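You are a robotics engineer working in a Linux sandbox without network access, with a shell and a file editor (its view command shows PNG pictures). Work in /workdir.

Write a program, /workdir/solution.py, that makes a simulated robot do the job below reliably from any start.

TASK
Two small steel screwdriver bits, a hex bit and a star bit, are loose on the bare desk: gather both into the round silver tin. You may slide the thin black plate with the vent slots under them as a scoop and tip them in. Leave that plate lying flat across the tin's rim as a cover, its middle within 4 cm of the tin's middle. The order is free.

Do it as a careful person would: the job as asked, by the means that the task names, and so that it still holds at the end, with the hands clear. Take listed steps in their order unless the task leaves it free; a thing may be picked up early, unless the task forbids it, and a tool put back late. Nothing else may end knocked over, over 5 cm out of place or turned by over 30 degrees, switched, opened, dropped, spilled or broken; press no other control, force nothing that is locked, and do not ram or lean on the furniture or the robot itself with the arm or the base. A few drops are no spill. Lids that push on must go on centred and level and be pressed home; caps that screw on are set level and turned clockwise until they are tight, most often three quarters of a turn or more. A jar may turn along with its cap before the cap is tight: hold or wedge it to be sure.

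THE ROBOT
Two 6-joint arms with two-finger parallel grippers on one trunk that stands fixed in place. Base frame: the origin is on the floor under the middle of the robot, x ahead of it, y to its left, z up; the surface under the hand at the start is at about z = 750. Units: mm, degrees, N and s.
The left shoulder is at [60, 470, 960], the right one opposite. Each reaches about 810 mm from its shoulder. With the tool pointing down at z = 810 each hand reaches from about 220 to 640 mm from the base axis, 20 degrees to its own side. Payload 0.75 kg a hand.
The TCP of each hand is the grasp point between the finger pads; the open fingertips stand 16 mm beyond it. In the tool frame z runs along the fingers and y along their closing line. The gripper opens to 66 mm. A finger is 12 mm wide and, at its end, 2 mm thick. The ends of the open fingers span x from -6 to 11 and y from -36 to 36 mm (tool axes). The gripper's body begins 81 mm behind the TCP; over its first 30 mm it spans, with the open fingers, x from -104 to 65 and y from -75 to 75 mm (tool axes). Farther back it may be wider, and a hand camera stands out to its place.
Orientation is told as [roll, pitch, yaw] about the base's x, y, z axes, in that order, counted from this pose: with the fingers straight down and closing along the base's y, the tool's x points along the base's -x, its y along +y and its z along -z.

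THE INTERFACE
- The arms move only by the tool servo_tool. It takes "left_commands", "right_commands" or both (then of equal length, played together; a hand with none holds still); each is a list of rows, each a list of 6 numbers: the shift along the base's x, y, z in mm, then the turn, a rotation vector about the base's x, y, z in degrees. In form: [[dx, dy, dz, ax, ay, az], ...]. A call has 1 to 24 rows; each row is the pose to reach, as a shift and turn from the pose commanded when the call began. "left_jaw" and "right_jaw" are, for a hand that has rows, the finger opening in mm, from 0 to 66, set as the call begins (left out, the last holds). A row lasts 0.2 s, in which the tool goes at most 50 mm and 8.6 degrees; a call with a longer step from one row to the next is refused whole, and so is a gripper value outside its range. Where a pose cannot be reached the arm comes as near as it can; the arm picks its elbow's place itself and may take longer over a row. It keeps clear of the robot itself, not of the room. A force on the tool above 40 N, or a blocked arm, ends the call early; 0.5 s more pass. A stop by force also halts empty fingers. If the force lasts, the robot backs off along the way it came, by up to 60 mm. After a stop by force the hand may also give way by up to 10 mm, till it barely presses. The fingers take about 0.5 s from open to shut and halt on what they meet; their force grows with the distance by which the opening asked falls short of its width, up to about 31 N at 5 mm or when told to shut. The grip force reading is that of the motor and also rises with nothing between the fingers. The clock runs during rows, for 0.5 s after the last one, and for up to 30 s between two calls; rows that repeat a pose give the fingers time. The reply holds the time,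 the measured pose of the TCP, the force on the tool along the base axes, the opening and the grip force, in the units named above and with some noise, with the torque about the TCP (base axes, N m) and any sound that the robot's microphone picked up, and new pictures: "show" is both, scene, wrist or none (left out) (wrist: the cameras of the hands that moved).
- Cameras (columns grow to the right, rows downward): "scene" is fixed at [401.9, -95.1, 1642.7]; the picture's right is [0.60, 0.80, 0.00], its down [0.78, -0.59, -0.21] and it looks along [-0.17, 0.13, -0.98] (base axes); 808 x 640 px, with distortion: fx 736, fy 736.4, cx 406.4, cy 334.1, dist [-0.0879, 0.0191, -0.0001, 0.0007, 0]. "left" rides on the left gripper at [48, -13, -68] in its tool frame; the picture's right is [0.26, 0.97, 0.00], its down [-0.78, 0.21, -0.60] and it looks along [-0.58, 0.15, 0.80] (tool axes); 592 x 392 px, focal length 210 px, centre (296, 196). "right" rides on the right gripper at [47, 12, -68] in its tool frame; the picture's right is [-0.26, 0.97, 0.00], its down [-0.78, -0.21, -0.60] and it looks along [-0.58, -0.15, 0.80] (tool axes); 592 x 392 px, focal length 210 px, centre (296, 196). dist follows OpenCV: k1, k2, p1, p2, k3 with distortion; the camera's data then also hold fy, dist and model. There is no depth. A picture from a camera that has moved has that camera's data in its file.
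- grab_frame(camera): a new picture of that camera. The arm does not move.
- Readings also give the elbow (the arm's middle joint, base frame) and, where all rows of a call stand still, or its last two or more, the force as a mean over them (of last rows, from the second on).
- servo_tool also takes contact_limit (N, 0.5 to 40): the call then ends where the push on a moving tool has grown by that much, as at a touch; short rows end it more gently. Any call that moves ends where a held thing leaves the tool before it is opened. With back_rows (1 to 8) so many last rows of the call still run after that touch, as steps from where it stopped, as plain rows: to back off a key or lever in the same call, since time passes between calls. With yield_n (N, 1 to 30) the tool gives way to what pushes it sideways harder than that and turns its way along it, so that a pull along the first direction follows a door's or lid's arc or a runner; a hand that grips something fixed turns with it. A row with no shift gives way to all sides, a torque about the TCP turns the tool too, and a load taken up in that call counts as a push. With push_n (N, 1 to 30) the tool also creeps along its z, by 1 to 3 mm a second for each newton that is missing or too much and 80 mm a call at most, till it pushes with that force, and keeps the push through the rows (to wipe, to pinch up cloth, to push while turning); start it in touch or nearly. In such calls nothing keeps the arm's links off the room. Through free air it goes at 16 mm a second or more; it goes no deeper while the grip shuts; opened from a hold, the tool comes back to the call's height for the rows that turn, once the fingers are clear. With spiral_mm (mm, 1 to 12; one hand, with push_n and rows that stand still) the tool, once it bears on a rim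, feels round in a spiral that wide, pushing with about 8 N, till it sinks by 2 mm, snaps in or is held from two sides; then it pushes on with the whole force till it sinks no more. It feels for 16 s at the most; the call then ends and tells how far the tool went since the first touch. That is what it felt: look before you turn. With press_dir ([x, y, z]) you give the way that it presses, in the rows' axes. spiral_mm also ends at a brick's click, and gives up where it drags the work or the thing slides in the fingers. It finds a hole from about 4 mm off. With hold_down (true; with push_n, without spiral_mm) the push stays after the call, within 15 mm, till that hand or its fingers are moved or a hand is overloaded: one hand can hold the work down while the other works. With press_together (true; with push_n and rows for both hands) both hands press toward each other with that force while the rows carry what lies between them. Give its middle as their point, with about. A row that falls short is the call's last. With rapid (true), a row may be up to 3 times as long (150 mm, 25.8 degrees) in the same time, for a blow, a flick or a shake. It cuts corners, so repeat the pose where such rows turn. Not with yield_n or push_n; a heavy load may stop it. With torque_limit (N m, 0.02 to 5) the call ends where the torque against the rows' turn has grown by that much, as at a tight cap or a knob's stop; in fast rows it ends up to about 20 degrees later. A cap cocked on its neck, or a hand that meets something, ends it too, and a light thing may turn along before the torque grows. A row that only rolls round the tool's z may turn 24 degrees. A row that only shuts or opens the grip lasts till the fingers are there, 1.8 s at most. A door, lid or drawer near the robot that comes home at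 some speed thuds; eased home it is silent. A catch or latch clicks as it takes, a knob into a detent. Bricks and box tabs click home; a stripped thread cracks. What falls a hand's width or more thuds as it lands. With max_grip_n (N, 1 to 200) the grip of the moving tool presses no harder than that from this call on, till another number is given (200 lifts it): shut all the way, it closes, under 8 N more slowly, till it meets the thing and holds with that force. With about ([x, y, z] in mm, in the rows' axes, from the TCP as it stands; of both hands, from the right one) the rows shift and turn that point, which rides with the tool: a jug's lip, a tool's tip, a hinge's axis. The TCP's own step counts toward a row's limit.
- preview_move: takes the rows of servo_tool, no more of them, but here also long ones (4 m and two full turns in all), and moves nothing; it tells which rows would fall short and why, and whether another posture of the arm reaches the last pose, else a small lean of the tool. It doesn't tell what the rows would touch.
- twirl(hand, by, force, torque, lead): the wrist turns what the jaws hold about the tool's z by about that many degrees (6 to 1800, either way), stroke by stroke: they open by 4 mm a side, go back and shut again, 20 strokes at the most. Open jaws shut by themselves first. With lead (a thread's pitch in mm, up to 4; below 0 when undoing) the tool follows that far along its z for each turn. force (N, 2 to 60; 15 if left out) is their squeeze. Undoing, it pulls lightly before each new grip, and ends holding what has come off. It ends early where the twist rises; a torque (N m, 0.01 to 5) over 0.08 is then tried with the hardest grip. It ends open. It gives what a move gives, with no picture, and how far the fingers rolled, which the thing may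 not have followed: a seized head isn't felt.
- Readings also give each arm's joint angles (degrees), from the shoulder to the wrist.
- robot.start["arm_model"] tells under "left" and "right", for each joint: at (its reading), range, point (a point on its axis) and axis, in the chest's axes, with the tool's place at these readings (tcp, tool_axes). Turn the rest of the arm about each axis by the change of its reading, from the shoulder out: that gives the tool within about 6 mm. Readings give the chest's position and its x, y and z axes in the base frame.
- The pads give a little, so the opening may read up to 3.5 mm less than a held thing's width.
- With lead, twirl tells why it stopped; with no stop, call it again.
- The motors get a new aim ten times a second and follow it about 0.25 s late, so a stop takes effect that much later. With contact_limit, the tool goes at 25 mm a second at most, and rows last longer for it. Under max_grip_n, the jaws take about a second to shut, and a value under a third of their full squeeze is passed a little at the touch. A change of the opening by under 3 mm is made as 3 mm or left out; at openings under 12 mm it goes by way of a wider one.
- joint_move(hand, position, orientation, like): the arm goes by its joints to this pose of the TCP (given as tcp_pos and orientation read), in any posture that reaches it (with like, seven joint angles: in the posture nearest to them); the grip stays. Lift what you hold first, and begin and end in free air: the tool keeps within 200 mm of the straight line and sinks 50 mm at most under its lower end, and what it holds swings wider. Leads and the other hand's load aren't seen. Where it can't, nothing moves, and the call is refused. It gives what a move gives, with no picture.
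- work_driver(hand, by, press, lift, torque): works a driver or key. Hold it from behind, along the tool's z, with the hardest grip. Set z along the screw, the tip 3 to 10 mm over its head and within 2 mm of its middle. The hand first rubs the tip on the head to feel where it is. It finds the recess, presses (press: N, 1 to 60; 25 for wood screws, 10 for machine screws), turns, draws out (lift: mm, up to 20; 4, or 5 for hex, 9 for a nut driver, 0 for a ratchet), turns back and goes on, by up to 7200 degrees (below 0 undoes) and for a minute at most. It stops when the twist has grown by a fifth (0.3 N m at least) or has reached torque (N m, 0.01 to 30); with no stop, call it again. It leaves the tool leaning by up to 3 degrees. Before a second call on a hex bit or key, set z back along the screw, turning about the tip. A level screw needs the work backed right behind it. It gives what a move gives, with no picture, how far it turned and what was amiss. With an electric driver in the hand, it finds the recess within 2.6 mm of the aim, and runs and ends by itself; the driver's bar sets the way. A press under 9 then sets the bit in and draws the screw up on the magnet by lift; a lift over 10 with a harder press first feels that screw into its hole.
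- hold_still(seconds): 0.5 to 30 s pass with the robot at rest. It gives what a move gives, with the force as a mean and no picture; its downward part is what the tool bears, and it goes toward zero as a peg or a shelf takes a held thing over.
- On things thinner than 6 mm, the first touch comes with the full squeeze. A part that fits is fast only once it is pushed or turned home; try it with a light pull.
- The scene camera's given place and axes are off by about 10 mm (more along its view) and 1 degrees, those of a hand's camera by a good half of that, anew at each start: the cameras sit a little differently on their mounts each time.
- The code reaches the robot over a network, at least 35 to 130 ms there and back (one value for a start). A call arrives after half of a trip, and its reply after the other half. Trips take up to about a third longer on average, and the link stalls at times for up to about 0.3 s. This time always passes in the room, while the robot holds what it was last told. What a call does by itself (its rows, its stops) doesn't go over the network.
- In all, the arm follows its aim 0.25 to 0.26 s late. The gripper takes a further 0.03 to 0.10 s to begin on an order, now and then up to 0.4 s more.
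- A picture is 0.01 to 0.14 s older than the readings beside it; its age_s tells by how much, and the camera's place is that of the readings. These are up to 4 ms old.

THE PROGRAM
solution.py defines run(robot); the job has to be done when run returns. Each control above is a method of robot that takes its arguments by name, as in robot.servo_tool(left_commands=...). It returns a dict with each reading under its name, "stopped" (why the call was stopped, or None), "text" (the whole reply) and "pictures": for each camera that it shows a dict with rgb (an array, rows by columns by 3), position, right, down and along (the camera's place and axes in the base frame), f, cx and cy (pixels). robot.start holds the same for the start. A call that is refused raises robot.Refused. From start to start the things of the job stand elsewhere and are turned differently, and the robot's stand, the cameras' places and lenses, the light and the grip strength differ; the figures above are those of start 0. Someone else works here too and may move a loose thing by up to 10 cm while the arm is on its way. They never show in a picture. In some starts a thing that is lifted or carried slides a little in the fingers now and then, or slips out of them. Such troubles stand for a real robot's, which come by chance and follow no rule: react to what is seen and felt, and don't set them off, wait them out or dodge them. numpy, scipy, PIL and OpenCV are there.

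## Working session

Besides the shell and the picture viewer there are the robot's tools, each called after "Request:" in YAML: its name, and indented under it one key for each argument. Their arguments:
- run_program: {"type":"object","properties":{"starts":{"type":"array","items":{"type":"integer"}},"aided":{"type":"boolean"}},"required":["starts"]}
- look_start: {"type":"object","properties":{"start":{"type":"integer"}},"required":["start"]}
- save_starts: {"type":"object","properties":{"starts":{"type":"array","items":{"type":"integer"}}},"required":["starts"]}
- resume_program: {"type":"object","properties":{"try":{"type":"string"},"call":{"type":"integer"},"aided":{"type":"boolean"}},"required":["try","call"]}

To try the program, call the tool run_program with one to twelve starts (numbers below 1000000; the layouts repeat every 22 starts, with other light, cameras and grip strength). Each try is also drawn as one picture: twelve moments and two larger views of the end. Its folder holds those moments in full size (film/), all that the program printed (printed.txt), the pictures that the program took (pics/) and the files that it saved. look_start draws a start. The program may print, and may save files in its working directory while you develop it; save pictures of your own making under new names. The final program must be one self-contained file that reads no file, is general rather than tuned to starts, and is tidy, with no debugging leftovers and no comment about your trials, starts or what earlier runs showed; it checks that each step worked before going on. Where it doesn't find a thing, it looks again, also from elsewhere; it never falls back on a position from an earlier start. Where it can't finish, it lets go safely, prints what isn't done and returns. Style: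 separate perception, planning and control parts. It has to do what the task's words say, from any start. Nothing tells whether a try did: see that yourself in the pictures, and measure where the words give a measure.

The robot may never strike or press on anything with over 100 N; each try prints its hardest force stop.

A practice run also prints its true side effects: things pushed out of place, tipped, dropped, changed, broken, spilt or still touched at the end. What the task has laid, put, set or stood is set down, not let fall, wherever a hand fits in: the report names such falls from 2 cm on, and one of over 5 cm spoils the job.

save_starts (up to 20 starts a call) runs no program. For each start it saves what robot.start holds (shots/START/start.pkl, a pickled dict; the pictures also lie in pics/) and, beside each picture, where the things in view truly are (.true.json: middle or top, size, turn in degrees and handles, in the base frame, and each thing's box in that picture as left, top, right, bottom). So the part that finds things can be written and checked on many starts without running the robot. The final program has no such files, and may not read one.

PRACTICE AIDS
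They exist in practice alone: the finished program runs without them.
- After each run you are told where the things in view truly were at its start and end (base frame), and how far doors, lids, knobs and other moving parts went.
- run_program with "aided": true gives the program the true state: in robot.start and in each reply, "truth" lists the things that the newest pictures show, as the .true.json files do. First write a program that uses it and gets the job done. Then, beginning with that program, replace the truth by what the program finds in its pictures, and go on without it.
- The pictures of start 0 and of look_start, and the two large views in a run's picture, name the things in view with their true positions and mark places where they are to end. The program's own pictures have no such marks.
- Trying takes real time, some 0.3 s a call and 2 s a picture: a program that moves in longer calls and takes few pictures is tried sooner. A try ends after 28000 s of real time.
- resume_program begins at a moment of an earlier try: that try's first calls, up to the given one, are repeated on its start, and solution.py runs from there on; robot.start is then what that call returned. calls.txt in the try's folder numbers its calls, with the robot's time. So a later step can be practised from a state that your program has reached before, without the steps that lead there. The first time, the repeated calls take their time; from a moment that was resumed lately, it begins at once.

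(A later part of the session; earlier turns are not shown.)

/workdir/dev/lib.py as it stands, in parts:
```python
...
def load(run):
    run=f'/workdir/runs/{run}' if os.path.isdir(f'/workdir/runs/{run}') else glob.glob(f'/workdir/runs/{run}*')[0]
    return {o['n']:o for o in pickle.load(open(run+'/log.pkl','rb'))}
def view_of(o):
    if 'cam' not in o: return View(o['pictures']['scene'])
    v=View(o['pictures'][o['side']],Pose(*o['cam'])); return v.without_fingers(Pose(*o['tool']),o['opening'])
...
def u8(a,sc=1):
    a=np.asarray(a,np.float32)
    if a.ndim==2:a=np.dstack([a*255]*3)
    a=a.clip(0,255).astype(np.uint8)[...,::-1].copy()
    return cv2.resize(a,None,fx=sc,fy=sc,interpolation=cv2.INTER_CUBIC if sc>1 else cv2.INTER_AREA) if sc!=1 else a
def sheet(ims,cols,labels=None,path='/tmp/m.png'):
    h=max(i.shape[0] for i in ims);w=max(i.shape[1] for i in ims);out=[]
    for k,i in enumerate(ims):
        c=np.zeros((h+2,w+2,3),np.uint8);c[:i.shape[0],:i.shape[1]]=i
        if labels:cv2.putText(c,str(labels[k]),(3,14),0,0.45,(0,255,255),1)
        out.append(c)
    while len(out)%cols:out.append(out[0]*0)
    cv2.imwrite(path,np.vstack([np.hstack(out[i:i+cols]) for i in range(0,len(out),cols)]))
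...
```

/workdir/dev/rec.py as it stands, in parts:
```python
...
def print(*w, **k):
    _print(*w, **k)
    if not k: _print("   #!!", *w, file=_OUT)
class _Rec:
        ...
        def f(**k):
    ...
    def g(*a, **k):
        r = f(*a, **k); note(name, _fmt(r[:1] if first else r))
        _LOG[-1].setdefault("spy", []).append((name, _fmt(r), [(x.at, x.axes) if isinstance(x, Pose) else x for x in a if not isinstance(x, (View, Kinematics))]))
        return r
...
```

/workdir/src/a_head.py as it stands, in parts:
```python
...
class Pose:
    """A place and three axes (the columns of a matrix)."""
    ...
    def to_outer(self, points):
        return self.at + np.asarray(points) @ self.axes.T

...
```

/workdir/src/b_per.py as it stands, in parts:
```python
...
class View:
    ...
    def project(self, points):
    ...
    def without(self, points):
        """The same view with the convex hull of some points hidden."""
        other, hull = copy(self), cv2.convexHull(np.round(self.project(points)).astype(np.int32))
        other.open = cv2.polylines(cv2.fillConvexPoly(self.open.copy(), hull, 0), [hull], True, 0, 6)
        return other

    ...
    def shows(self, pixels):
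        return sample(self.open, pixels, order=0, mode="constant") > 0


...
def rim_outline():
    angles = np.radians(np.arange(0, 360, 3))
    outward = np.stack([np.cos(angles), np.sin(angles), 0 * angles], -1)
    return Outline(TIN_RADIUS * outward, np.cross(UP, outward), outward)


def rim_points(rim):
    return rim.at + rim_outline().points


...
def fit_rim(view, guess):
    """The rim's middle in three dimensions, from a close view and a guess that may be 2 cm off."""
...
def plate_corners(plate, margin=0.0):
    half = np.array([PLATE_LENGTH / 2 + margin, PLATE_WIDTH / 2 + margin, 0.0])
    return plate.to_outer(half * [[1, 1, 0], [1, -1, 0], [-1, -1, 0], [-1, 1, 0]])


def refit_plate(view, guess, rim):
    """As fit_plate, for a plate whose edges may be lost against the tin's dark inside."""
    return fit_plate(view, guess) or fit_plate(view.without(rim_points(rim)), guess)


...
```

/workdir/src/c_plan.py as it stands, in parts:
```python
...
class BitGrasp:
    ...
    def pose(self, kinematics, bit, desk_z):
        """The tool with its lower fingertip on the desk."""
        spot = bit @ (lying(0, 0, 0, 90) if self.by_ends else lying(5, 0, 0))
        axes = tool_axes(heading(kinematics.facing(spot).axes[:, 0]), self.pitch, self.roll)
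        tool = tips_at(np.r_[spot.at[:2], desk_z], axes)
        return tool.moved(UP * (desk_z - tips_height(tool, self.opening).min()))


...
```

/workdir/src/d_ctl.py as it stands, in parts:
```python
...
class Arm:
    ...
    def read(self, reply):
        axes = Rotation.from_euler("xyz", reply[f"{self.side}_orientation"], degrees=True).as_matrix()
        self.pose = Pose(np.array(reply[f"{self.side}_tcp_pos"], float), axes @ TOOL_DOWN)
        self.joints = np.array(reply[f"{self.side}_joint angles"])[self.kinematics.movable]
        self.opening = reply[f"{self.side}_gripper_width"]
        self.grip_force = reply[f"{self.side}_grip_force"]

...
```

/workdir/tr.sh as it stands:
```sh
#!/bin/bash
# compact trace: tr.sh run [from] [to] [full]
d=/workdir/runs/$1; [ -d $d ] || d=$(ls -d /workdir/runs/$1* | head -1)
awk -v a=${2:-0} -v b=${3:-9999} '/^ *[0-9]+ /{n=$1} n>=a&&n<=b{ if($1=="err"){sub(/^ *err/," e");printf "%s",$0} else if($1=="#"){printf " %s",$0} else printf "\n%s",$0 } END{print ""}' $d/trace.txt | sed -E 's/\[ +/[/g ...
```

Request:
run_program:
  starts: [8,3,5,6]
  aided: true

```text
start 8: the program ran to its end; ended at 433 s after 302 calls; force stops 1, the hardest at 40 N; side effects: none; picture: runs/013_start8/film.png
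truly, at the start (base frame, mm): hex bit middle [446.0, -140.0, 752.0], turned -90.0 degrees; screw tin middle [425.0, -61.0, 764.0], turned 92.0 degrees; star bit middle [416.0, 50.0, 752.0], turned -90.0 degrees; memory cover middle [350.0, 130.0, 751.0], turned -90.0 degrees; dusting brush middle [418.0, -231.0, 756.0], turned 23.0 degrees; toothbrush middle [442.0, -283.0, 756.0], turned 21.0 degrees; stickered netbook left touchpad button middle [452.0, 221.0, 775.0], slid to -0.0 (shut 0.0, open 1.0); long flat screwdriver middle [484.0, -316.0, 763.0], turned 30.0 degrees; rubber pad middle [413.0, -33.0, 753.0], turned 177.0 degrees; stickered netbook lid middle [548.0, 218.0, 782.0], turned to -0.0 degrees (shut 0.0, open 115.0); stickered netbook top cover middle [543.0, 217.0, 765.0], turned -80.0 degrees; stickered netbook middle [555.0, 219.0, 762.0], turned -80.0 degrees; plain netbook right touchpad button middle [304.0, 393.0, 775.0], slid to -0.0 (shut 0.0, open 1.0); charging plug middle [636.0, -210.0, 756.0], turned 8.0 degrees; plain netbook left touchpad button middle [285.0, 428.0, 775.0], slid to -0.0 (shut 0.0, open 1.0); plain netbook power button middle [478.0, 390.0, 776.0], slid to -0.0 (shut 0.0, open 1.0)
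truly, at the end (base frame, mm): hex bit middle [446.0, -140.0, 752.0], turned -90.0 degrees; screw tin middle [433.0, -69.0, 764.0], turned 91.0 degrees; star bit middle [416.0, 50.0, 752.0], turned -90.0 degrees; memory cover middle [424.0, -59.0, 778.0], turned -58.0 degrees; plain netbook left touchpad button middle [285.0, 428.0, 775.0], slid to -0.0 (shut 0.0, open 1.0); plain netbook right touchpad button middle [304.0, 393.0, 775.0], slid to -0.0 (shut 0.0, open 1.0); plain netbook top cover middle [365.0, 449.0, 765.0], turned -61.0 degrees; plain netbook middle [370.0, 452.0, 761.0], turned -61.0 degrees; spare netbook keyboard middle [385.0, -530.0, 752.0], turned -86.0 degrees; plain netbook lid middle [498.0, 522.0, 843.0], turned to 134.3 degrees (shut 0.0, open 115.0); plain netbook power button middle [478.0, 390.0, 776.0], slid to -0.0 (shut 0.0, open 1.0); toothbrush middle [442.0, -283.0, 756.0], turned 21.0 degrees; stickered netbook left touchpad button middle [452.0, 221.0, 775.0], slid to -0.0 (shut 0.0, open 1.0); dusting brush middle [418.0, -231.0, 756.0], turned 23.0 degrees; stickered netbook right touchpad button middle [459.0, 182.0, 775.0], slid to -0.0 (shut 0.0, open 1.0); long flat screwdriver middle [484.0, -316.0, 763.0], turned 30.0 degrees
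truly, parts that move: stickered netbook left touchpad button slides from 0 (shut) to 1 (open) mm: -0 at the start, -0 to -0 on the way, -0 at the end; stickered netbook lid turns from 0 (shut) to 115 (open) degrees: -0 at the start, -0 to -0 on the way, -0 at the end; plain netbook right touchpad button slides from 0 (shut) to 1 (open) mm: -0 at the start, -0 to -0 on the way, -0 at the end; plain netbook left touchpad button slides from 0 (shut) to 1 (open) mm: -0 at the start, -0 to -0 on the way, -0 at the end; plain netbook power button slides from 0 (shut) to 1 (open) mm: -0 at the start, -0 to -0 on the way, -0 at the end; plain netbook lid turns from 0 (shut) to 115 (open) degrees: 134.3 at the start, 134.3 to 134.3 on the way, 134.3 at the end; stickered netbook right touchpad button slides from 0 (shut) to 1 (open) mm: -0 at the start, -0 to -0 on the way, -0 at the end; power supply switch turns from -12 (shut) to 12 (open) degrees: -12 at the start, -12 to -12 on the way, -12 at the end
Trying again: the left arm was stopped: stopped in row 3 (left hand): the held thing left the tool; the commanded pose is now the measured one.
Trying again: the left arm was stopped: stopped in row 1 (left hand): the force on the tool passed its limit at 40 N (the readings are from after the stop); the commanded pose is now the measured one.
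Trying again: dropped on purpose.
Trying again: the left arm does not reach its goal.
Trying again: the fingertips do not meet the plate.
Trying again: the left arm does not reach its goal.
Trying again: the left arm was stopped: stopped in row 1 (left hand): the held thing left the tool; the commanded pose is now the measured one.
Trying again: the tin is no longer where it was.
Trying again: the left arm was stopped: stopped in row 5 (left hand): the held thing left the tool; the commanded pose is now the measured one.

start 3: the program ran to its end; ended at 199 s after 88 calls; force stops 0; side effects: open netbook hatch on the floor; picture: runs/013_start3/film.png
truly, at the start (base frame, mm): hex bit middle [446.0, -140.0, 752.0], turned -90.0 degrees; screw tin middle [338.0, -22.0, 764.0], turned 91.0 degrees; star bit middle [416.0, 50.0, 752.0], turned -90.0 degrees; memory cover middle [350.0, 130.0, 751.0], turned -90.0 degrees; stickered netbook right touchpad button middle [459.0, 181.0, 775.0], slid to -0.0 (shut 0.0, open 1.0); rubber pad middle [326.0, 6.0, 753.0], turned 176.0 degrees; stickered netbook left touchpad button middle [452.0, 221.0, 775.0], slid to -0.0 (shut 0.0, open 1.0); stickered netbook lid middle [548.0, 218.0, 782.0], turned to -0.0 degrees (shut 0.0, open 115.0); stickered netbook top cover middle [543.0, 217.0, 765.0], turned -80.0 degrees; stickered netbook middle [555.0, 219.0, 762.0], turned -80.0 degrees; plain netbook right touchpad button middle [304.0, 393.0, 775.0], slid to -0.0 (shut 0.0, open 1.0); dusting brush middle [418.0, -231.0, 756.0], turned 23.0 degrees; toothbrush middle [442.0, -283.0, 756.0], turned 21.0 degrees; plain netbook left touchpad button middle [285.0, 428.0, 775.0], slid to -0.0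 (shut 0.0, open 1.0); plain netbook top cover middle [365.0, 449.0, 765.0], turned -61.0 degrees; plain netbook middle [370.0, 452.0, 761.0], turned -61.0 degrees
truly, at the end (base frame, mm): 
truly, parts that move: stickered netbook right touchpad button slides from 0 (shut) to 1 (open) mm: -0 at the start, -0 to -0 on the way, -0 at the end; stickered netbook left touchpad button slides from 0 (shut) to 1 (open) mm: -0 at the start, -0 to -0 on the way, -0 at the end; stickered netbook lid turns from 0 (shut) to 115 (open) degrees: -0 at the start, -0 to -0 on the way, -0 at the end; plain netbook right touchpad button slides from 0 (shut) to 1 (open) mm: -0 at the start, -0 to -0 on the way, -0 at the end; plain netbook left touchpad button slides from 0 (shut) to 1 (open) mm: -0 at the start, -0 to -0 on the way, -0 at the end; plain netbook lid turns from 0 (shut) to 115 (open) degrees: 134.3 at the start, 134.3 to 134.3 on the way, 134.3 at the end; plain netbook power button slides from 0 (shut) to 1 (open) mm: -0 at the start, -0 to -0 on the way, -0 at the end
Trying again: dropped on purpose.
Trying again: the plate is not where it was seen.
Trying again: the plate is not where it was seen.
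Trying again: the plate is not where it was seen.
Trying again: the plate is not where it was seen.
Trying again: the plate is not where it was seen.
Trying again: the plate is not where it was seen.
Trying again: the plate is not where it was seen.
Trying again: the plate is not where it was seen.
Trying again: the plate is not where it was seen.
Trying again: the plate is not where it was seen.
Trying again: the plate is not where it was seen.
Not done: the plate does not cover the tin.

start 5: the program ran to its end; ended at 358 s after 232 calls; force stops 0; side effects: none; picture: runs/013_start5/film.png
truly, at the start (base frame, mm): hex bit middle [446.0, -140.0, 752.0], turned -90.0 degrees; screw tin middle [377.0, -37.0, 764.0], turned -5.0 degrees; star bit middle [416.0, 50.0, 752.0], turned -90.0 degrees; memory cover middle [350.0, 130.0, 751.0], turned -90.0 degrees; stickered netbook left touchpad button middle [452.0, 221.0, 775.0], slid to -0.0 (shut 0.0, open 1.0); stickered netbook right touchpad button middle [459.0, 181.0, 775.0], slid to -0.0 (shut 0.0, open 1.0); stickered netbook lid middle [548.0, 218.0, 782.0], turned to -0.0 degrees (shut 0.0, open 115.0); stickered netbook top cover middle [543.0, 217.0, 765.0], turned -80.0 degrees; dusting brush middle [418.0, -231.0, 756.0], turned 23.0 degrees; stickered netbook middle [555.0, 219.0, 762.0], turned -80.0 degrees; toothbrush middle [442.0, -283.0, 756.0], turned 21.0 degrees; rubber pad middle [406.0, -28.0, 753.0], turned 81.0 degrees; plain netbook right touchpad button middle [304.0, 393.0, 775.0], slid to -0.0 (shut 0.0, open 1.0); long flat screwdriver middle [484.0, -316.0, 763.0], turned 30.0 degrees; plain netbook top cover middle [365.0, 449.0, 765.0], turned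 -61.0 degrees; plain netbook left touchpad button middle [285.0, 428.0, 775.0], slid to -0.0 (shut 0.0, open 1.0)
truly, at the end (base frame, mm): hex bit middle [446.0, -140.0, 752.0], turned -90.0 degrees; screw tin middle [379.0, -40.0, 764.0], turned -4.0 degrees; star bit middle [416.0, 50.0, 752.0], turned -90.0 degrees; memory cover middle [357.0, 34.0, 767.0], turned -66.0 degrees; plain netbook right touchpad button middle [304.0, 393.0, 775.0], slid to -0.0 (shut 0.0, open 1.0); plain netbook top cover middle [365.0, 449.0, 765.0], turned -61.0 degrees; plain netbook middle [370.0, 452.0, 761.0], turned -61.0 degrees; spare netbook keyboard middle [385.0, -530.0, 752.0], turned -86.0 degrees; plain netbook power button middle [478.0, 389.0, 776.0], slid to -0.0 (shut 0.0, open 1.0); plain netbook lid middle [498.0, 522.0, 843.0], turned to 134.3 degrees (shut 0.0, open 115.0); toothbrush middle [442.0, -283.0, 756.0], turned 21.0 degrees; stickered netbook left touchpad button middle [452.0, 221.0, 775.0], slid to -0.0 (shut 0.0, open 1.0); dusting brush middle [418.0, -231.0, 756.0], turned 23.0 degrees; stickered netbook right touchpad button middle [459.0, 181.0, 775.0], slid to -0.0 (shut 0.0, open 1.0); long flat screwdriver middle [484.0, -316.0, 763.0], turned 30.0 degrees; stickered netbook lid middle [548.0, 218.0, 782.0], turned to -0.0 degrees (shut 0.0, open 115.0)
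truly, parts that move: stickered netbook left touchpad button slides from 0 (shut) to 1 (open) mm: -0 at the start, -0 to -0 on the way, -0 at the end; stickered netbook right touchpad button slides from 0 (shut) to 1 (open) mm: -0 at the start, -0 to -0 on the way, -0 at the end; stickered netbook lid turns from 0 (shut) to 115 (open) degrees: -0 at the start, -0 to -0 on the way, -0 at the end; plain netbook right touchpad button slides from 0 (shut) to 1 (open) mm: -0 at the start, -0 to -0 on the way, -0 at the end; plain netbook left touchpad button slides from 0 (shut) to 1 (open) mm: -0 at the start, -0 to -0 on the way, -0 at the end; plain netbook lid turns from 0 (shut) to 115 (open) degrees: 134.3 at the start, 134.3 to 134.3 on the way, 134.3 at the end; plain netbook power button slides from 0 (shut) to 1 (open) mm: -0 at the start, -0 to -0 on the way, -0 at the end
Trying again: the left arm was stopped: stopped in row 4 (left hand): the held thing left the tool; the commanded pose is now the measured one.
Trying again: the fingertips do not meet the plate.
Trying again: the fingertips do not meet the plate.
Trying again: the left arm does not reach its goal.
Trying again: the fingertips do not meet the plate.
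Trying again: the fingertips do not meet the plate.
Trying again: the fingertips do not meet the plate.
Trying again: the fingertips do not meet the plate.
Trying again: the fingertips do not meet the plate.
Trying again: the fingertips do not meet the plate.
Trying again: the fingertips do not meet the plate.
Trying again: the fingertips do not meet the plate.
Not done: the plate does not cover the tin.

start 6: the program ran to its end; ended at 219 s after 162 calls; force stops 1, the hardest at 41 N; side effects: none; picture: runs/013_start6/film.png
truly, at the start (base frame, mm): hex bit middle [446.0, -90.0, 752.0], turned -90.0 degrees; screw tin middle [364.0, -46.0, 764.0], turned -133.0 degrees; star bit middle [416.0, 100.0, 752.0], turned -90.0 degrees; memory cover middle [350.0, 180.0, 751.0], turned -90.0 degrees; rubber pad middle [353.0, -74.0, 753.0], turned -48.0 degrees; stickered netbook right touchpad button middle [459.0, 231.0, 775.0], slid to -0.0 (shut 0.0, open 1.0); dusting brush middle [418.0, -181.0, 756.0], turned 23.0 degrees; stickered netbook left touchpad button middle [452.0, 271.0, 775.0], slid to -0.0 (shut 0.0, open 1.0); toothbrush middle [442.0, -233.0, 756.0], turned 21.0 degrees; stickered netbook lid middle [548.0, 268.0, 782.0], turned to -0.0 degrees (shut 0.0, open 115.0); stickered netbook top cover middle [543.0, 267.0, 765.0], turned -80.0 degrees; stickered netbook middle [555.0, 269.0, 762.0], turned -80.0 degrees; long flat screwdriver middle [484.0, -266.0, 763.0], turned 30.0 degrees; plain netbook right touchpad button middle [304.0, 443.0, 775.0], slid to -0.0 (shut 0.0, open 1.0); plain netbook left touchpad button middle [285.0, 478.0, 775.0], slid to -0.0 (shut 0.0, open 1.0); plain netbook top cover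 middle [365.0, 499.0, 765.0], turned -61.0 degrees
truly, at the end (base frame, mm): hex bit middle [446.0, -90.0, 752.0], turned -90.0 degrees; screw tin middle [369.0, -41.0, 764.0], turned -134.0 degrees; star bit middle [416.0, 100.0, 752.0], turned -90.0 degrees; memory cover middle [373.0, -37.0, 778.0], turned -50.0 degrees; plain netbook top cover middle [365.0, 499.0, 765.0], turned -61.0 degrees; plain netbook middle [370.0, 502.0, 761.0], turned -61.0 degrees; spare netbook keyboard middle [385.0, -480.0, 752.0], turned -86.0 degrees; stickered netbook left touchpad button middle [452.0, 271.0, 775.0], slid to -0.0 (shut 0.0, open 1.0); plain netbook power button middle [478.0, 439.0, 776.0], slid to -0.0 (shut 0.0, open 1.0); toothbrush middle [442.0, -233.0, 756.0], turned 21.0 degrees; stickered netbook right touchpad button middle [459.0, 231.0, 775.0], slid to -0.0 (shut 0.0, open 1.0); dusting brush middle [418.0, -181.0, 756.0], turned 23.0 degrees; stickered netbook lid middle [548.0, 268.0, 782.0], turned to -0.0 degrees (shut 0.0, open 115.0); stickered netbook top cover middle [543.0, 267.0, 765.0], turned -80.0 degrees; stickered netbook middle [555.0, 269.0, 762.0], turned -80.0 degrees; long flat screwdriver middle [484.0, -266.0, 763.0], turned 30.0 degrees
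truly, parts that move: stickered netbook right touchpad button slides from 0 (shut) to 1 (open) mm: -0 at the start, -0 to -0 on the way, -0 at the end; stickered netbook left touchpad button slides from 0 (shut) to 1 (open) mm: -0 at the start, -0 to -0 on the way, -0 at the end; stickered netbook lid turns from 0 (shut) to 115 (open) degrees: -0 at the start, -0 to -0 on the way, -0 at the end; plain netbook right touchpad button slides from 0 (shut) to 1 (open) mm: -0 at the start, -0 to -0 on the way, -0 at the end; plain netbook left touchpad button slides from 0 (shut) to 1 (open) mm: -0 at the start, -0 to -0 on the way, -0 at the end; plain netbook lid turns from 0 (shut) to 115 (open) degrees: 134.3 at the start, 134.3 to 134.3 on the way, 134.3 at the end; plain netbook power button slides from 0 (shut) to 1 (open) mm: -0 at the start, -0 to -0 on the way, -0 at the end; power supply switch turns from -12 (shut) to 12 (open) degrees: -12 at the start, -12 to -12 on the way, -12 at the end
Trying again: the left arm was stopped: stopped in row 1 (left hand): the force on the tool passed its limit at 41 N (the readings are from after the stop); the commanded pose is now the measured one.
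Trying again: dropped on purpose.
```

```bash
cd /workdir; ./tr.sh 013_start5 14 75 full | cut -c1-230
```

```text
 14 picture left # refit_plate [350.5 132.5 752.1]] 138/138
 15 l p[349.7 131.5 770.9] o[-1.7 -14.6 -85.5] Fz6.0 w66.0 e [-0.2 0.5 -0.6]
 16 l p[349.8 131.5 768.1] o[-1.7 -14.7 -85.6] Fz6.0 w66.0 e [0.1 0 -0.3]
 17 l p[350.3 131.3 767.8] o[-1.6 -14.8 -85.4] Fz12.4 w65.5 e [0.5 -0.2 2.2]
 18 l p[350.5 131.4 767.8] o[-1.6 -14.9 -85.3] Fz17.1 w65.3 e [0.2 0.1 2.5]
 19 picture left # refit_plate [350.9 132.8 752]] 138/138 # grip error [-0.8 -0.4 -0.3]
 20 l p[350.8 131.1 767.8] o[-1.5 -15 -85.3] Fz13.4 w54.1 g33 
 21 picture left # refit_plate [350.1 132.5 752.1]] 119/119
 22 l p[347.8 133.9 801.3] o[-2.1 -14.2 -85.4] Fz-11.0 w54.1 g33 e [-3 2.8 -10.1]
 23 l p[351.3 131.6 813.1] o[-1.4 -14.8 -85.2] Fz-8.1 w54.1 g33 e [0.5 0.5 1.7]
 24 l p[351.7 118.2 814.9] o[-1.3 -15.1 -82.2] Fz2.4 w54.1 g33 e [-0.7 1.6 2]
 25 l p[358.5 56 812.9] o[-0.2 -15.3 -71.4] Fz1.9 w54.1 g33 e [1.7 -0.8 1]
 26 l p[361.3 4.8 811.3] o[-0.4 -15.1 -61.4] Fz0.4 w47.3 stopped in row 4 (left hand): the held thing left the tool; the commanded pose is now the measured one 
 #!! Trying again: the left arm was stopped: stopped in row 4 (left hand): the held thing left the tool; the commanded pose is now the measured one.
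 27 l p[361.3 4.8 811.3] o[-0.4 -15.1 -61.4] Fz-0.7 w65.3 
 28 l p[360.7 4.7 840.9] o[-0.4 -15.6 -61.6] Fz-10.5 w65.3 e [-0.6 -0.1 3]
 29 l p[230.3 388.4 1020.2] o[0.2 0.4 0.1] Fz1.5 w65.3 e [0.1 -1.6 0.2]
 30 picture scene # find_plate [356 30 751.5] y114 s0.51
 31 l p[350.5 47.8 878.3] o[-0.3 -5.5 -65.8] Fz-1.2 w65.3 e [0.5 4.3 0.6]
 32 l p[350.9 41 849.2] o[0.2 -5.4 -65.9] Fz6.8 w65.3 e [0.9 -2.5 1.5]
 33 picture left # find_plate [360 34 751.5]] y118 n[-8.7 16.1] 129/138 # measure_plate [354.7 38.1 768.7]] # covers False # plan_plate_grasp P(p-15 a0 c1.0) # plan_plate_shift [-15 25 0]
 34 l p[339.4 61.7 796.4] o[-0.1 -14.4 -61.9] Fz-6.6 w14.0 e [-1.4 -2 -1.1]
 35 picture left # refit_plate [355.6 43 775.1]] 61/64
 36 l p[356.3 74 788] o[0 -15.1 -62.1] Fz6.4 w14.0 e [0.5 -0.3 3]
 37 l p[356 75.2 783.9] o[0 -14.9 -62.1] Fz5.9 w14.0 e [-0.3 1.2 -1.6]
 38 l p[356 74.5 781.3] o[0.1 -15.3 -62.2] Fz4.7 w14.0 e [0 -0.7 -0.1]
 39 l p[356.5 74.3 779.9] o[0.1 -15.5 -62.2] Fz6.2 w14.0 e [0.5 -0.2 1.1]
 40 l p[356.2 74.6 777.5] o[0.1 -15.5 -62.2] Fz6.6 w14.0 e [-0.3 0.3 0.1]
 41 l p[355.7 75.5 773.2] o[0 -15.2 -62.1] Fz6.1 w14.0 e [-0.5 0.9 -1.8]
 42 l p[356.2 75 772.8] o[0.1 -15.5 -62.1] Fz10.1 w14.0 e [0.5 -0.5 2.1]
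 43 l p[356.7 74.5 772.7] o[0.1 -15.7 -62.1] Fz11.3 w14.0 e [0.5 -0.5 2.4]
 44 l p[347.6 89.7 767.5] o[0.3 -17.7 -61.8] Fz10.1 w13.8 
 45 l p[340.6 101.3 810.7] o[0.1 -14.7 -62.3] Fz-9.4 w14.0 e [-7 11.6 -12.2]
 46 l p[348.4 90.1 823.3] o[0 -17.9 -61.1] Fz-8.3 w14.0 e [0.8 0.4 0.4]
 47 l p[335.2 82.7 822.7] o[0.1 -5.3 -62.5] Fz1.7 w65.8 e [1.5 1.6 2.4]
 48 picture left # find_plate [362.6 34 751.5]] y118 n[-6.8 17.6] 123/138 # find_plate [354.6 46 778.5]] y118 n[-7 17.5] 122/138 # find_plate [356.6 42 767.7]] y118 n[-7.2 17.4] 122/138 # measure_plate [360.5 37 764.3]]
 49 l p[353.9 49.3 847.2] o[0 -5 -62] Fz-0.8 w65.8 e [0.4 -0.8 -0.5]
 50 picture left # find_plate [360.5 33 751.5]] y118 n[-8.5 16.2] 128/138 # measure_plate [355.9 37 768.3]] # plan_plate_grasp P(p-15 a0 c1.0) # plan_plate_shift [-10 30 0]
 51 l p[341.5 61.6 796.8] o[-0.1 -15 -61.9] Fz-6.2 w13.8 e [-0.8 -1.2 -0.3]
 52 picture left # refit_plate [355.3 43.9 777.3]] 59/66
 53 l p[355.1 74.1 788.8] o[0 -15.3 -61.7] Fz6.3 w13.8 e [-0.3 -1.1 1.7]
 54 l p[355.3 74.9 786.8] o[0 -15.3 -61.7] Fz5.9 w13.8 e [0.2 0.8 0.5]
 55 l p[354.9 75.3 783.6] o[0 -15.2 -61.7] Fz6.2 w13.8 e [-0.4 0.4 -0.7]
 56 l p[354.9 75.3 781.8] o[0 -15.3 -61.7] Fz6.6 w13.8 e [0 0 0.7]
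 57 l p[354.7 76 778.7] o[0 -15.2 -61.7] Fz6.0 w13.8 e [-0.2 0.7 -0.6]
 58 l p[354.4 76.3 774.9] o[0 -15.1 -61.6] Fz5.8 w13.8 e [-0.3 0.3 -1.3]
 59 l p[354.6 75.9 773.1] o[0 -15.3 -61.6] Fz5.7 w13.8 e [0.2 -0.4 0.7]
 #!! Trying again: the fingertips do not meet the plate.
 60 l p[352.9 77.9 834.9] o[0.1 -14.5 -62] Fz-11.0 w13.8 e [-1.7 2 -2.8]
 61 l p[230.4 386.1 1017.3] o[0.1 0.2 0.1] Fz-9.1 w65.8 e [0.2 -3.9 -2.7]
 62 picture scene # find_plate [356 30 751.5] y114 s0.54
 63 l p[351.5 46.5 880.7] o[-0.3 -5.3 -65.9] Fz-2.1 w65.8 e [1.5 3 3]
 64 l p[350.7 43.3 850.2] o[0.2 -5.4 -65.9] Fz6.9 w65.8 e [0.7 -0.2 2.5]
 65 picture left # find_plate [396 -56 751.5]] y120 s0.78 # refit_plate [355.7 37.2 768.5]] 131/138 # measure_plate [355.7 37.2 768.5]] # covers False # plan_plate_grasp P(p-15 a0 c1.0) # plan_plate_shift [-15 25 0]
 66 l p[341.2 63.5 794.1] o[0.1 -14.7 -61.6] Fz-6.9 w13.8 e [-1.3 0.4 -3.3]
 67 l p[341.2 63.4 796.8] o[0 -14.8 -62.2] Fz-10.1 w13.8 e [-1.3 0.3 -0.6]
 68 picture left # refit_plate [355.1 44.4 777.5]] 56/64
 69 l p[355.8 74 790.8] o[0.1 -15.5 -61.8] Fz6.5 w13.8 e [0.8 -1.6 3.3]
 70 l p[355.6 74.6 788.1] o[0.1 -15.4 -61.8] Fz6.2 w13.8 e [-0.2 0.6 -0.2]
 71 l p[356 74.7 785.5] o[0.1 -15.4 -61.8] Fz6.3 w13.8 e [0.4 0.1 -0.1]
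 72 l p[356.1 74.9 782.7] o[0.1 -15.4 -61.8] Fz5.8 w13.8 e [0.1 0.2 -0.3]
 73 l p[356 74.9 780.2] o[0.1 -15.4 -61.8] Fz5.2 w13.8 e [-0.1 0 0]
 74 l p[356 75.3 777.7] o[0.2 -15.5 -61.8] Fz5.8 w13.8 e [0 0.4 0]
 75 l p[355.6 76 774.6] o[0.1 -15.4 -61.8] Fz7.0 w13.8 e [-0.4 0.7 -0.6]
```

```bash
cd /workdir; for s in 8 6 3; do echo == $s; ./tr.sh 013_start$s 0 400 full | grep -B1 -A1 "grip error\|force on" | cut -c1-150 | grep -v '^--' | head -60; done
```

```text
== 8
 19 l p[351.7 132.8 770.5] o[-0.3 -25.4 -89.8] Fz17.4 w64.9 e [0.5 -0.1 2.6]
 20 picture left # refit_plate [352.2 131.4 753.9]] 127/127 # grip error [-0.4 0 -0.7]
 21 l p[352.3 132.7 770.1] o[0.2 -25.6 -90.2] Fz19.8 w64.1 
 22 picture left # refit_plate [352.3 131.4 753.8]] 127/127 # grip error [0.1 -0.2 -0.2]
 23 l p[353.4 130.7 770.3] o[0.8 -25.8 -90.1] Fz11.3 w54.2 g33 
 49 l p[358.9 116.2 770.5] o[0.8 -25.2 -84.5] Fz20.7 w66.0 g3 e [0.2 -0.3 2.6]
 50 picture left # refit_plate [357.3 117.2 753.9]] 118/118 # grip error [1.6 0 0.4]
 51 l p[357.5 114 770.1] o[0.4 -25.5 -83.9] Fz0.1 w54.2 g24 stopped in row 1 (left hand): the force on the tool passed its limit at 40 N (the readings
 #!! Trying again: the left arm was stopped: stopped in row 1 (left hand): the force on the tool passed its limit at 40 N (the readings are from after
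 52 l p[357 113.2 770.5] o[0.6 -25.8 -84.8] Fz1.7 w54.4 g7 e [-0.5 -0.8 2.9]
 73 l p[356.5 115.2 770.2] o[0.5 -25.7 -84.3] Fz13.3 w65.8 e [0.3 -0.3 2.5]
 74 picture left # refit_plate [357.2 114.8 753.8]] 124/124 # grip error [-0.6 -0.1 -0]
 75 l p[355.8 114.2 770.2] o[0.3 -25.7 -83.4] Fz13.9 w54.2 g33 
202 l p[375.7 11.5 776.2] o[-2.4 -36.4 -57.2] Fz7.8 w66.0 e [0 -0.2 0.7]
203 picture left # refit_plate [383.6 -1.5 768.1]] 97/102 # grip error [0.4 -4.2 -2.9]
204 l p[376.9 11.4 776.4] o[-2.2 -36.5 -57.2] Fz7.6 w54.2 g33 
226 l p[364.8 21.4 770.4] o[0.6 -32.4 -57.4] Fz6.2 w65.2 e [-0.5 0.5 -0.6]
227 picture left # refit_plate [380.7 -2.4 769.4]] 116/132 # grip error [-0.5 -6.4 0.1]
228 l p[364.7 20.9 770.4] o[0.4 -32.3 -57.3] Fz4.9 w54.2 g33 
258 l p[364.2 23.2 770.7] o[0.4 -31.6 -56.7] Fz6.4 w65.3 e [-0.2 0.1 -1.2]
259 picture left # refit_plate [379.7 -4.5 767.7]] 100/106 # grip error [2.5 -4.2 -0.2]
260 l p[365.2 21.6 771.6] o[0.1 -32.2 -56.7] Fz5.8 w54.4 g33 
283 l p[378.7 11.2 777.7] o[-5.1 -37.3 -56.3] Fz8.1 w65.4 e [0.3 0.4 -0.5]
284 picture left # refit_plate [384.6 -2.8 768.1]] 101/103 # grip error [2.3 -2.7 -4.4]
285 l p[379.5 10 778.9] o[-5.2 -37.9 -56.4] Fz5.5 w54.1 g33 
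== 6
 23 l p[348 173.1 764] o[4.5 -10.9 -102.8] Fz19.9 w66.0 e [0.1 -0.1 2.5]
 24 picture left # refit_plate [347.9 174.6 748.2]] 138/138 # grip error [1.5 -0.3 0.4]
 25 l p[347 172.5 763.5] o[4.1 -11.3 -101.9] Fz-1.1 w59.0 stopped in row 1 (left hand): the force on the tool passed its limit at 41 N (the readings a
 #!! Trying again: the left arm was stopped: stopped in row 1 (left hand): the force on the tool passed its limit at 41 N (the readings are from after
 26 l p[347.3 172.9 763.7] o[4.3 -11.1 -102.3] Fz-0.4 w64.8 
 49 l p[348.6 171.7 764.1] o[4.9 -11.3 -102.4] Fz18.0 w65.6 g2 e [0.3 0 2.5]
 50 picture left # refit_plate [348.1 173.2 747.9]] 138/138 # grip error [1.9 -0 0.8]
 51 l p[348.5 172.1 763.7] o[4.4 -11.5 -101.8] Fz15.8 w65.2 
 52 picture left # refit_plate [347.9 173.3 747.9]] 138/138 # grip error [2 -0.5 0.1]
 53 l p[347.2 171.7 763.4] o[4.1 -11.5 -101.9] Fz15.3 w54.2 g27 
144 l p[444.2 -3.7 767] o[7.8 -15 -53.6] Fz13.4 w65.6 e [0 -0.1 2.5]
145 picture left # refit_plate [443.3 -3 752.1]] 130/138 # grip error [2.3 -1.5 -0.3]
146 l p[444.2 -4.5 766.9] o[7.7 -15.1 -53.7] Fz11.1 w54.2 g27 
== 3
 19 l p[351.4 128.2 767.8] o[0.2 -9.1 -91.7] Fz20.6 w66.0 e [0.1 -0.1 2.5]
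 20 picture left # refit_plate [350.5 132.4 752.3]] 138/138 # grip error [1 -0.1 0.5]
 21 l p[351.3 128.2 767.8] o[0 -9.2 -91.7] Fz16.2 w66.0 
 22 picture left # refit_plate [350.3 132.4 752.3]] 138/138 # grip error [1 -0.2 0.3]
 23 l p[349.2 127.2 767.5] o[-0.5 -9.2 -91.7] Fz17.2 w54.3 g33 
```

```bash
cd /workdir; ./tr.sh 013_start6 58 162 full | cut -c1-250 | awk '/picture/ || /!!/ || /DROP/ || ($0 !~ / e \[/)' | head -70; echo; ./tr.sh 013_start8 82 302 | cut -c1-230 | head -90
```

```text
 60 l p[417.8 -19.8 810.9] o[0 -14.8 -59.5] Fz0.4 w54.2 g27 e [0.4 -0.3 0.2] # DROP 0 55 0
 61 l p[418.1 -20.2 811.1] o[0.1 -14.8 -59.6] Fz1.2 w65.2 
 #!! Trying again: dropped on purpose.
 65 picture scene # find_plate [432 2 751.5] y138 s0.87
 68 picture left # find_plate [430 0 751.5]] y129 n[-5.8 -4.6] 138/138 # measure_plate [431.3 -2 749.6]] # covers False # plan_plate_grasp P(p-15 a0 c1.0) # plan_plate_shift [15 20 0]
 70 picture left # refit_plate [425 -6.1 748]] 77/86
 76 l p[437.1 -0.1 767] o[-0.2 -16.1 -51.2] Fz9.6 w13.0 
 80 picture left # find_plate [440 9.9 751.5]] y129 n[-5.8 -4.4] 138/138 # measure_plate [440.6 7.9 748]] # plan_plate_grasp P(p-15 a0 c1.0) # plan_plate_shift [10 5 0]
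 83 picture left # refit_plate [434.7 3.7 747.2]] 83/83
 89 l p[440.7 1.3 767.2] o[-0.2 -15.4 -51.1] Fz6.9 w14.0 
 93 picture left # find_plate [444.7 8.7 751.5]] y129 n[-6.2 -4.6] 138/138 # measure_plate [446.1 6.9 748.5]] # plan_plate_grasp P(p-15 a0 c1.0) # plan_plate_shift [5 5 0]
 95 picture left # refit_plate [440 4.2 747.1]] 85/85
100 l p[444.5 3 767.1] o[0 -15.5 -51.7] Fz10.6 w14.2 
104 picture left # find_plate [447 9.2 751.5]] y129 n[-6 -4.6] 138/138 # measure_plate [447.7 6.5 749]] # plan_plate_grasp P(p-15 a0 c1.0) # plan_plate_shift [5 5 0]
106 picture left # refit_plate [442.2 3.4 747.3]] 83/83
112 l p[447.5 -0 767] o[-0.2 -16 -51.3] Fz10.7 w14.0 
116 picture left # find_plate [449.2 6.4 751.5]] y129 n[-6.1 -4.6] 138/138 # measure_plate [450.2 5.1 748.5]] # plan_plate_grasp P(p-15 a0 c1.0) # plan_plate_shift [5 5 0]
118 picture left # refit_plate [444.4 1.8 747.3]] 85/85
124 l p[448.8 -2.2 767.2] o[-0.3 -16 -51.2] Fz11.4 w14.0 
129 picture left # find_plate [449.4 6.8 751.5]] y129 n[-6.2 -4.7] 138/138 # measure_plate [450.6 5.5 748.3]] # plan_plate_grasp P(p-15 a0 c1.0) # plan_plate_shift [5 5 0] # plan_plate_grasp P(p-15 a0 c1.0)
134 picture left # refit_plate [444.9 0.2 750.9]] 111/111
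139 picture left # refit_plate [444.1 -2.4 751.6]] 137/138
145 picture left # refit_plate [443.3 -3 752.1]] 130/138 # grip error [2.3 -1.5 -0.3]
146 l p[444.2 -4.5 766.9] o[7.7 -15.1 -53.7] Fz11.1 w54.2 g27 
147 picture left # refit_plate [445.1 -2.8 751.7]] 118/119
152 picture left # refit_plate [371.9 -47.9 796.2]] 112/120 # tin_has_left False
156 l p[370.6 -46.9 794.1] o[0.6 -14.9 -59.2] Fz4.7 w54.2 g27 
157 l p[370.3 -46.1 792.3] o[0.7 -14.7 -59.2] Fz4.2 w65.2 
160 picture left # find_plate [412.1 -57.7 751.5]] y120 s0.81 # refit_plate [380.5 -41.3 776]] 94/138 # find_plate [394.1 -39.7 767.7]] y121 n[-6.8 -3.3] 96/138 # measure_plate [380.4 -41.2 776.4]] # covers True
162 picture scene

 82 l p[385.1 -0.3 811.2] o[-0.4 -25.1 -55.4] Fz3.6 w54.2 g33 e [0.2 0.7 0.1] # DROP -70 0 0
 #!! Trying again: dropped on purpose.
 86 picture scene # find_plate [384 2 751.5] y132 s0.66
 89 picture left # find_plate [384 -2 751.5]] y124 n[-10.7 16] 136/138 # measure_plate [381.2 1.9 770.8]] # covers False # plan_plate_grasp P(p-25 a0 c5.0) # plan_plate_shift [-25 15 0]
 91 picture left # refit_plate [383.9 3.6 770.7]] 64/67
100 l p[342.3 49.2 813.7] o[0.2 -24.8 -55.9] Fz-10.1 w14.2 e [-12 5.6 -9.4]
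103 picture left # find_plate [384.9 -3.4 751.5]] y124 n[-9.9 15.5] 137/138 # measure_plate [380.2 0.6 769.8]]
105 picture left # find_plate [384.2 0.6 751.5]] y124 n[-9.7 15.8] 137/138 # measure_plate [380.4 1.1 770.1]] # plan_plate_grasp P(p-25 a0 c5.0) # plan_plate_shift [-20 20 0]
107 picture left # refit_plate [382.5 2.9 769.8]] 60/67
115 l p[346.6 52.3 813.2] o[0.1 -24.7 -56.1] Fz-10.8 w14.2 e [-9.5 8.5 -9.9]
118 picture left # find_plate [384.5 -5.1 751.5]] y124 n[-9.3 15.5] 138/138 # measure_plate [380.9 -1.5 768.2]]
120 picture left # find_plate [384.9 -1.5 751.5]] y124 n[-8.9 15.7] 138/138 # measure_plate [380.9 -1 769.8]] # plan_plate_grasp P(p-25 a0 c5.0) # plan_plate_shift [-25 20 0]
122 picture left # refit_plate [380.9 3 773.4]] 64/66
132 l p[342.3 54.8 807.6] o[0.2 -25.3 -56.2] Fz-9.8 w13.9 e [-13.9 9.9 -15.5]
 #!! Trying again: the left arm does not reach its goal.
135 picture scene # find_plate [384 -4 751.5] y126 s0.69
138 picture left # find_plate [384 -4 751.5]] y122 n[-8.7 15.7] 137/138 # measure_plate [380.4 -3.2 769.9]] # covers False # plan_plate_grasp P(p-25 a0 c5.0) # plan_plate_shift [-20 25 0]
140 picture left # refit_plate [381.6 -0.5 771.3]] 59/66
149 l p[350 55.4 810] o[-0.1 -24.8 -57.8] Fz-9.6 w13.9 e [-8.3 11.2 -13.1]
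152 picture left # find_plate [385.6 -7.5 751.5]] y122 n[-8.1 15.5] 138/138 # measure_plate [381.3 -3.9 768.1]]
154 picture left # find_plate [385.3 -5.9 751.5]] y122 n[-8.6 15.4] 137/138 # measure_plate [380.9 -3.3 769.3]] # plan_plate_grasp P(p-25 a0 c5.0) # plan_plate_shift [-20 25 0]
157 picture left # refit_plate [380.3 1.5 774.8]] 63/66
 #!! Trying again: the fingertips do not meet the plate.
168 picture scene # find_plate [384 -4 751.5] y126 s0.68
171 picture left # find_plate [384 -2 751.5]] y122 n[-8.8 15.2] 137/138 # measure_plate [380.9 -3.1 769.4]] # covers False # plan_plate_grasp P(p-25 a0 c5.0) # plan_plate_shift [-20 25 0]
173 picture left # refit_plate [381.1 0.6 773.5]] 61/64
183 l p[348.4 58.2 807.7] o[0.2 -25.1 -57.9] Fz-7.7 w13.9 e [-11 12.9 -15.4]
 #!! Trying again: the left arm does not reach its goal.
187 picture scene # find_plate [384 -6 751.5] y126 s0.69
190 picture left # find_plate [384 -4 751.5]] y122 n[-8 15.1] 137/138 # measure_plate [380.4 -3.7 769.2]] # covers False # plan_plate_grasp P(p-25 a0 c5.0) # plan_plate_shift [-20 25 0] # plan_plate_grasp P(p-20 a-10 c8.0)
193 picture left # refit_plate [384.4 -1.4 769.4]] 108/126
198 picture left # refit_plate [384.1 -1.6 768.8]] 103/104
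203 picture left # refit_plate [383.6 -1.5 768.1]] 97/102 # grip error [0.4 -4.2 -2.9]
205 picture left # refit_plate [382.2 1 772.2]] 75/113
207 l p[375.6 9.1 812.8] o[-2.5 -35.5 -56.9] Fz-0.5 w47.2 stopped in row 1 (left hand): the held thing left the tool; the commanded pose is now the measured one 
 #!! Trying again: the left arm was stopped: stopped in row 1 (left hand): the held thing left the tool; the commanded pose is now the measured one.
209 l p[374.5 11.3 823] o[-2.3 -34.2 -57.2] Fz-10.1 w65.2 e [-1.9 1.4 -15.7]
212 picture scene # find_plate [382 -6 751.5] y126 s0.70
215 picture left # find_plate [382 -6 751.5]] y122 n[-8.5 14.9] 106/106 # measure_plate [379 -5.7 768.5]] # covers False # plan_plate_grasp P(p-25 a0 c5.0) # plan_plate_shift [-20 25 0] # plan_plate_grasp P(p-15 a-30 c15.0)
218 picture left # refit_plate [382 -3.5 768.5]] 127/138
222 picture left # refit_plate [381.9 -3.4 768.1]] 101/105
227 picture left # refit_plate [380.7 -2.4 769.4]] 116/132 # grip error [-0.5 -6.4 0.1]
229 picture left # refit_plate [379.7 -3.2 769.6]] 93/116
234 picture left # refit_plate [427.2 -62.6 798.7]] 92/118 # tin_has_left True
 #!! Trying again: the tin is no longer where it was.
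246 picture scene # find_plate [380 -8 751.5] y126 s0.70
249 picture left # find_plate [382 -10 751.5]] y123 n[-8.6 14.7] 107/107 # measure_plate [377 -7 768.5]] # covers False # plan_plate_grasp P(p-25 a0 c5.0) # plan_plate_shift [-20 25 0] # plan_plate_grasp P(p-15 a-30 c15.0)
251 picture left # refit_plate [379.8 -4.6 768.6]] 126/138
254 picture left # refit_plate [379.8 -4.6 767.8]] 100/106
259 picture left # refit_plate [379.7 -4.5 767.7]] 100/106 # grip error [2.5 -4.2 -0.2]
261 picture left # refit_plate [380.1 -3 770.1]] 102/116
262 l p[365.2 22.2 809.2] o[0.2 -32.1 -56.6] Fz-0.4 w47.4 stopped in row 5 (left hand): the held thing left the tool; the commanded pose is now the measured one 
 #!! Trying again: the left arm was stopped: stopped in row 5 (left hand): the held thing left the tool; the commanded pose is now the measured one.
266 picture scene # find_plate [384 -6 751.5] y126 s0.70
269 picture left # find_plate [384 -6 751.5]] y121 n[-7.9 15.1] 104/104 # measure_plate [381.1 -5.3 768.9]] # covers False # plan_plate_grasp P(p-25 a0 c5.0) # plan_plate_shift [-25 25 0] # plan_plate_grasp P(p-20 a-10 c8.0)
274 picture left # refit_plate [384.6 -2.3 770.4]] 100/117
279 picture left # refit_plate [385 -2.8 769]] 101/102
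284 picture left # refit_plate [384.6 -2.8 768.1]] 101/103 # grip error [2.3 -2.7 -4.4]
286 picture left # refit_plate [383.8 -0.2 773.2]] 75/113
290 picture left # refit_plate [427.6 -60.3 798.5]] 106/118
299 picture left # find_plate [462.7 -98.9 751.5]] y120 s0.68 # refit_plate [423.3 -56.4 784.8]] 87/134 # find_plate [438.7 -72.9 767.7]] y120 n[0.8 2] # covers True
302 picture scene
```

View /workdir/runs/013_start3/film.png

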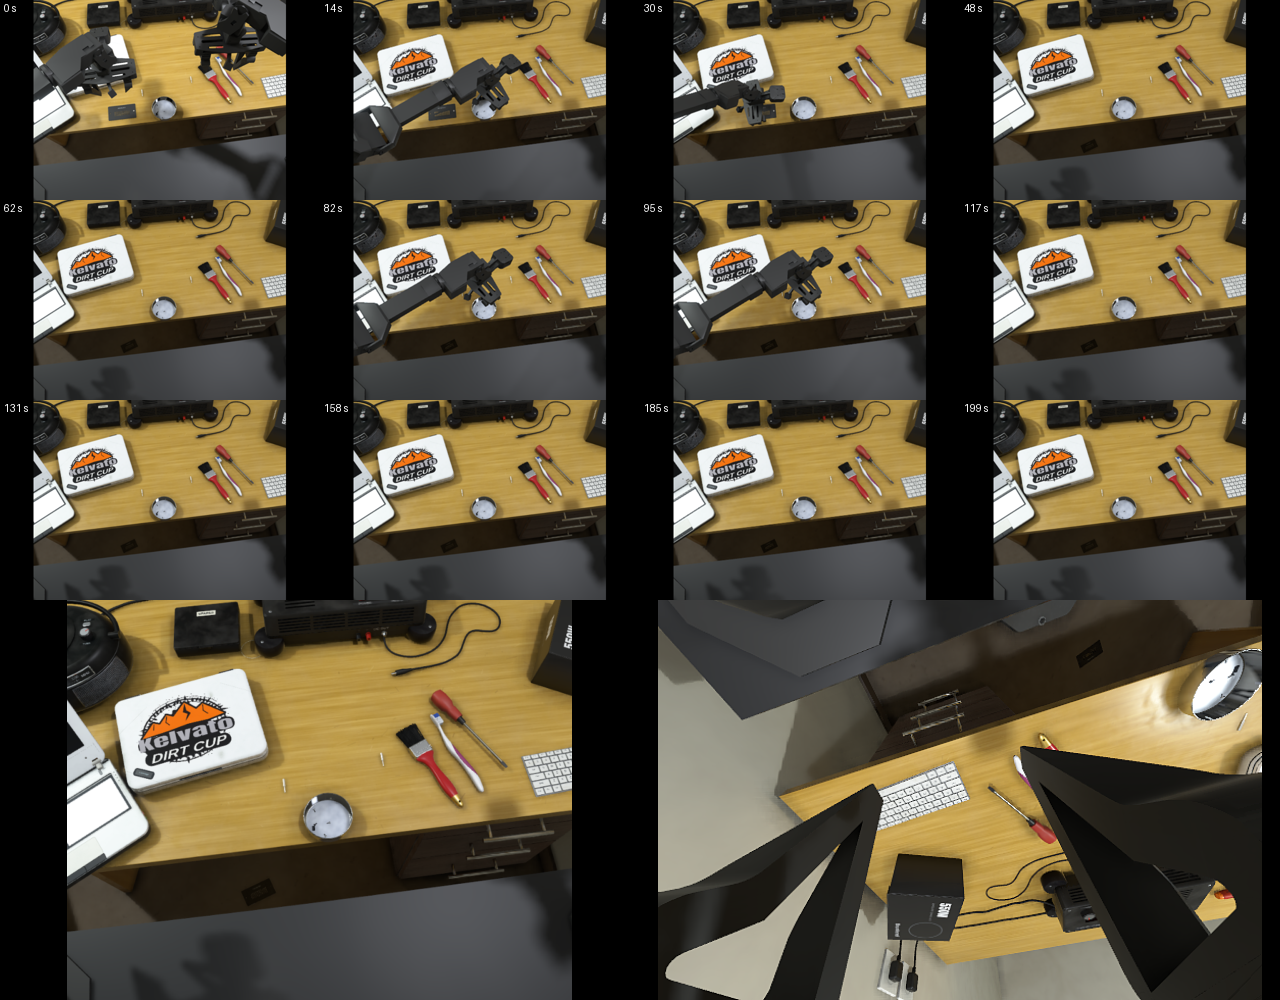

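```bash
cd /workdir; cat > /tmp/t.py <<'EOF'
exec(open('dev/lib.py').read())
ims=[];labs=[]
for r in sorted(glob.glob('runs/01[23]_*')):
    L=load(r[5:])
    for n,o in L.items():
        sp=o.get('spy',[])
        th=[s for s in sp if s[0]=='tin_has_left']
        if th:
            rim=Pose(*th[0][2][0]); rf=[s for s in sp if s[0]=='refit_plate'][0]
            v=view_of(o); f=refit_plate(v,Pose(*rf[2][0]),rim); pl=f.pose if f else Pose(*rf[2][0])
            v2=v.without(plate_corners(pl,1)); g=fit_rim(v2,rim)
            im=u8(v.rgb)
            for p in v.project(rim_points(rim)): cv2.circle(im,tuple(np.int32(p)),1,(0,0,255),-1)
            if g:
                for p,m in zip(v.project(g.pose.to_outer(rim_outline().points)),g.matched):
                    if m: cv2.circle(im,tuple(np.int32(p)),1,(0,255,0),-1)
            print(r,n,rim.at,g and (g.pose.at-rim.at,g.matched.sum(),g.seen.sum()), v2.shows(v.project(rim_points(rim))).sum())
            ims.append(im[20:330,100:500]);labs.append(f'{r[5:]} {n}')
sheet(ims,3,labs)
EOF
python3 /tmp/t.py
```

```text
runs/012_start3 80 [341.  -18.7 783. ] (array([-1.1,  0.6, -3.8]), np.int64(28), np.int64(29)) 29
runs/012_start4 138 [432.6  47.2 777.6] (array([-0.1, -1.1, -3. ]), np.int64(25), np.int64(27)) 26
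runs/012_start5 87 [375.  -33.9 778. ] (array([ 1.5, -0.1, -1.4]), np.int64(30), np.int64(30)) 31
runs/012_start6 94 [369.7 -47.6 773.9] (array([-3.7, -2.1, -5.3]), np.int64(22), np.int64(22)) 28
runs/012_start7 84 [340.1 -30.8 776.6] (array([-0.5, -1.4, -0. ]), np.int64(27), np.int64(28)) 29
runs/012_start8 375 [425.1 -59.1 780.8] None 14
runs/013_start6 152 [370.1 -47.7 773.7] (array([-4. , -0.3, -3.2]), np.int64(24), np.int64(24)) 19
runs/013_start8 234 [424.7 -58.9 780.3] None 25
```

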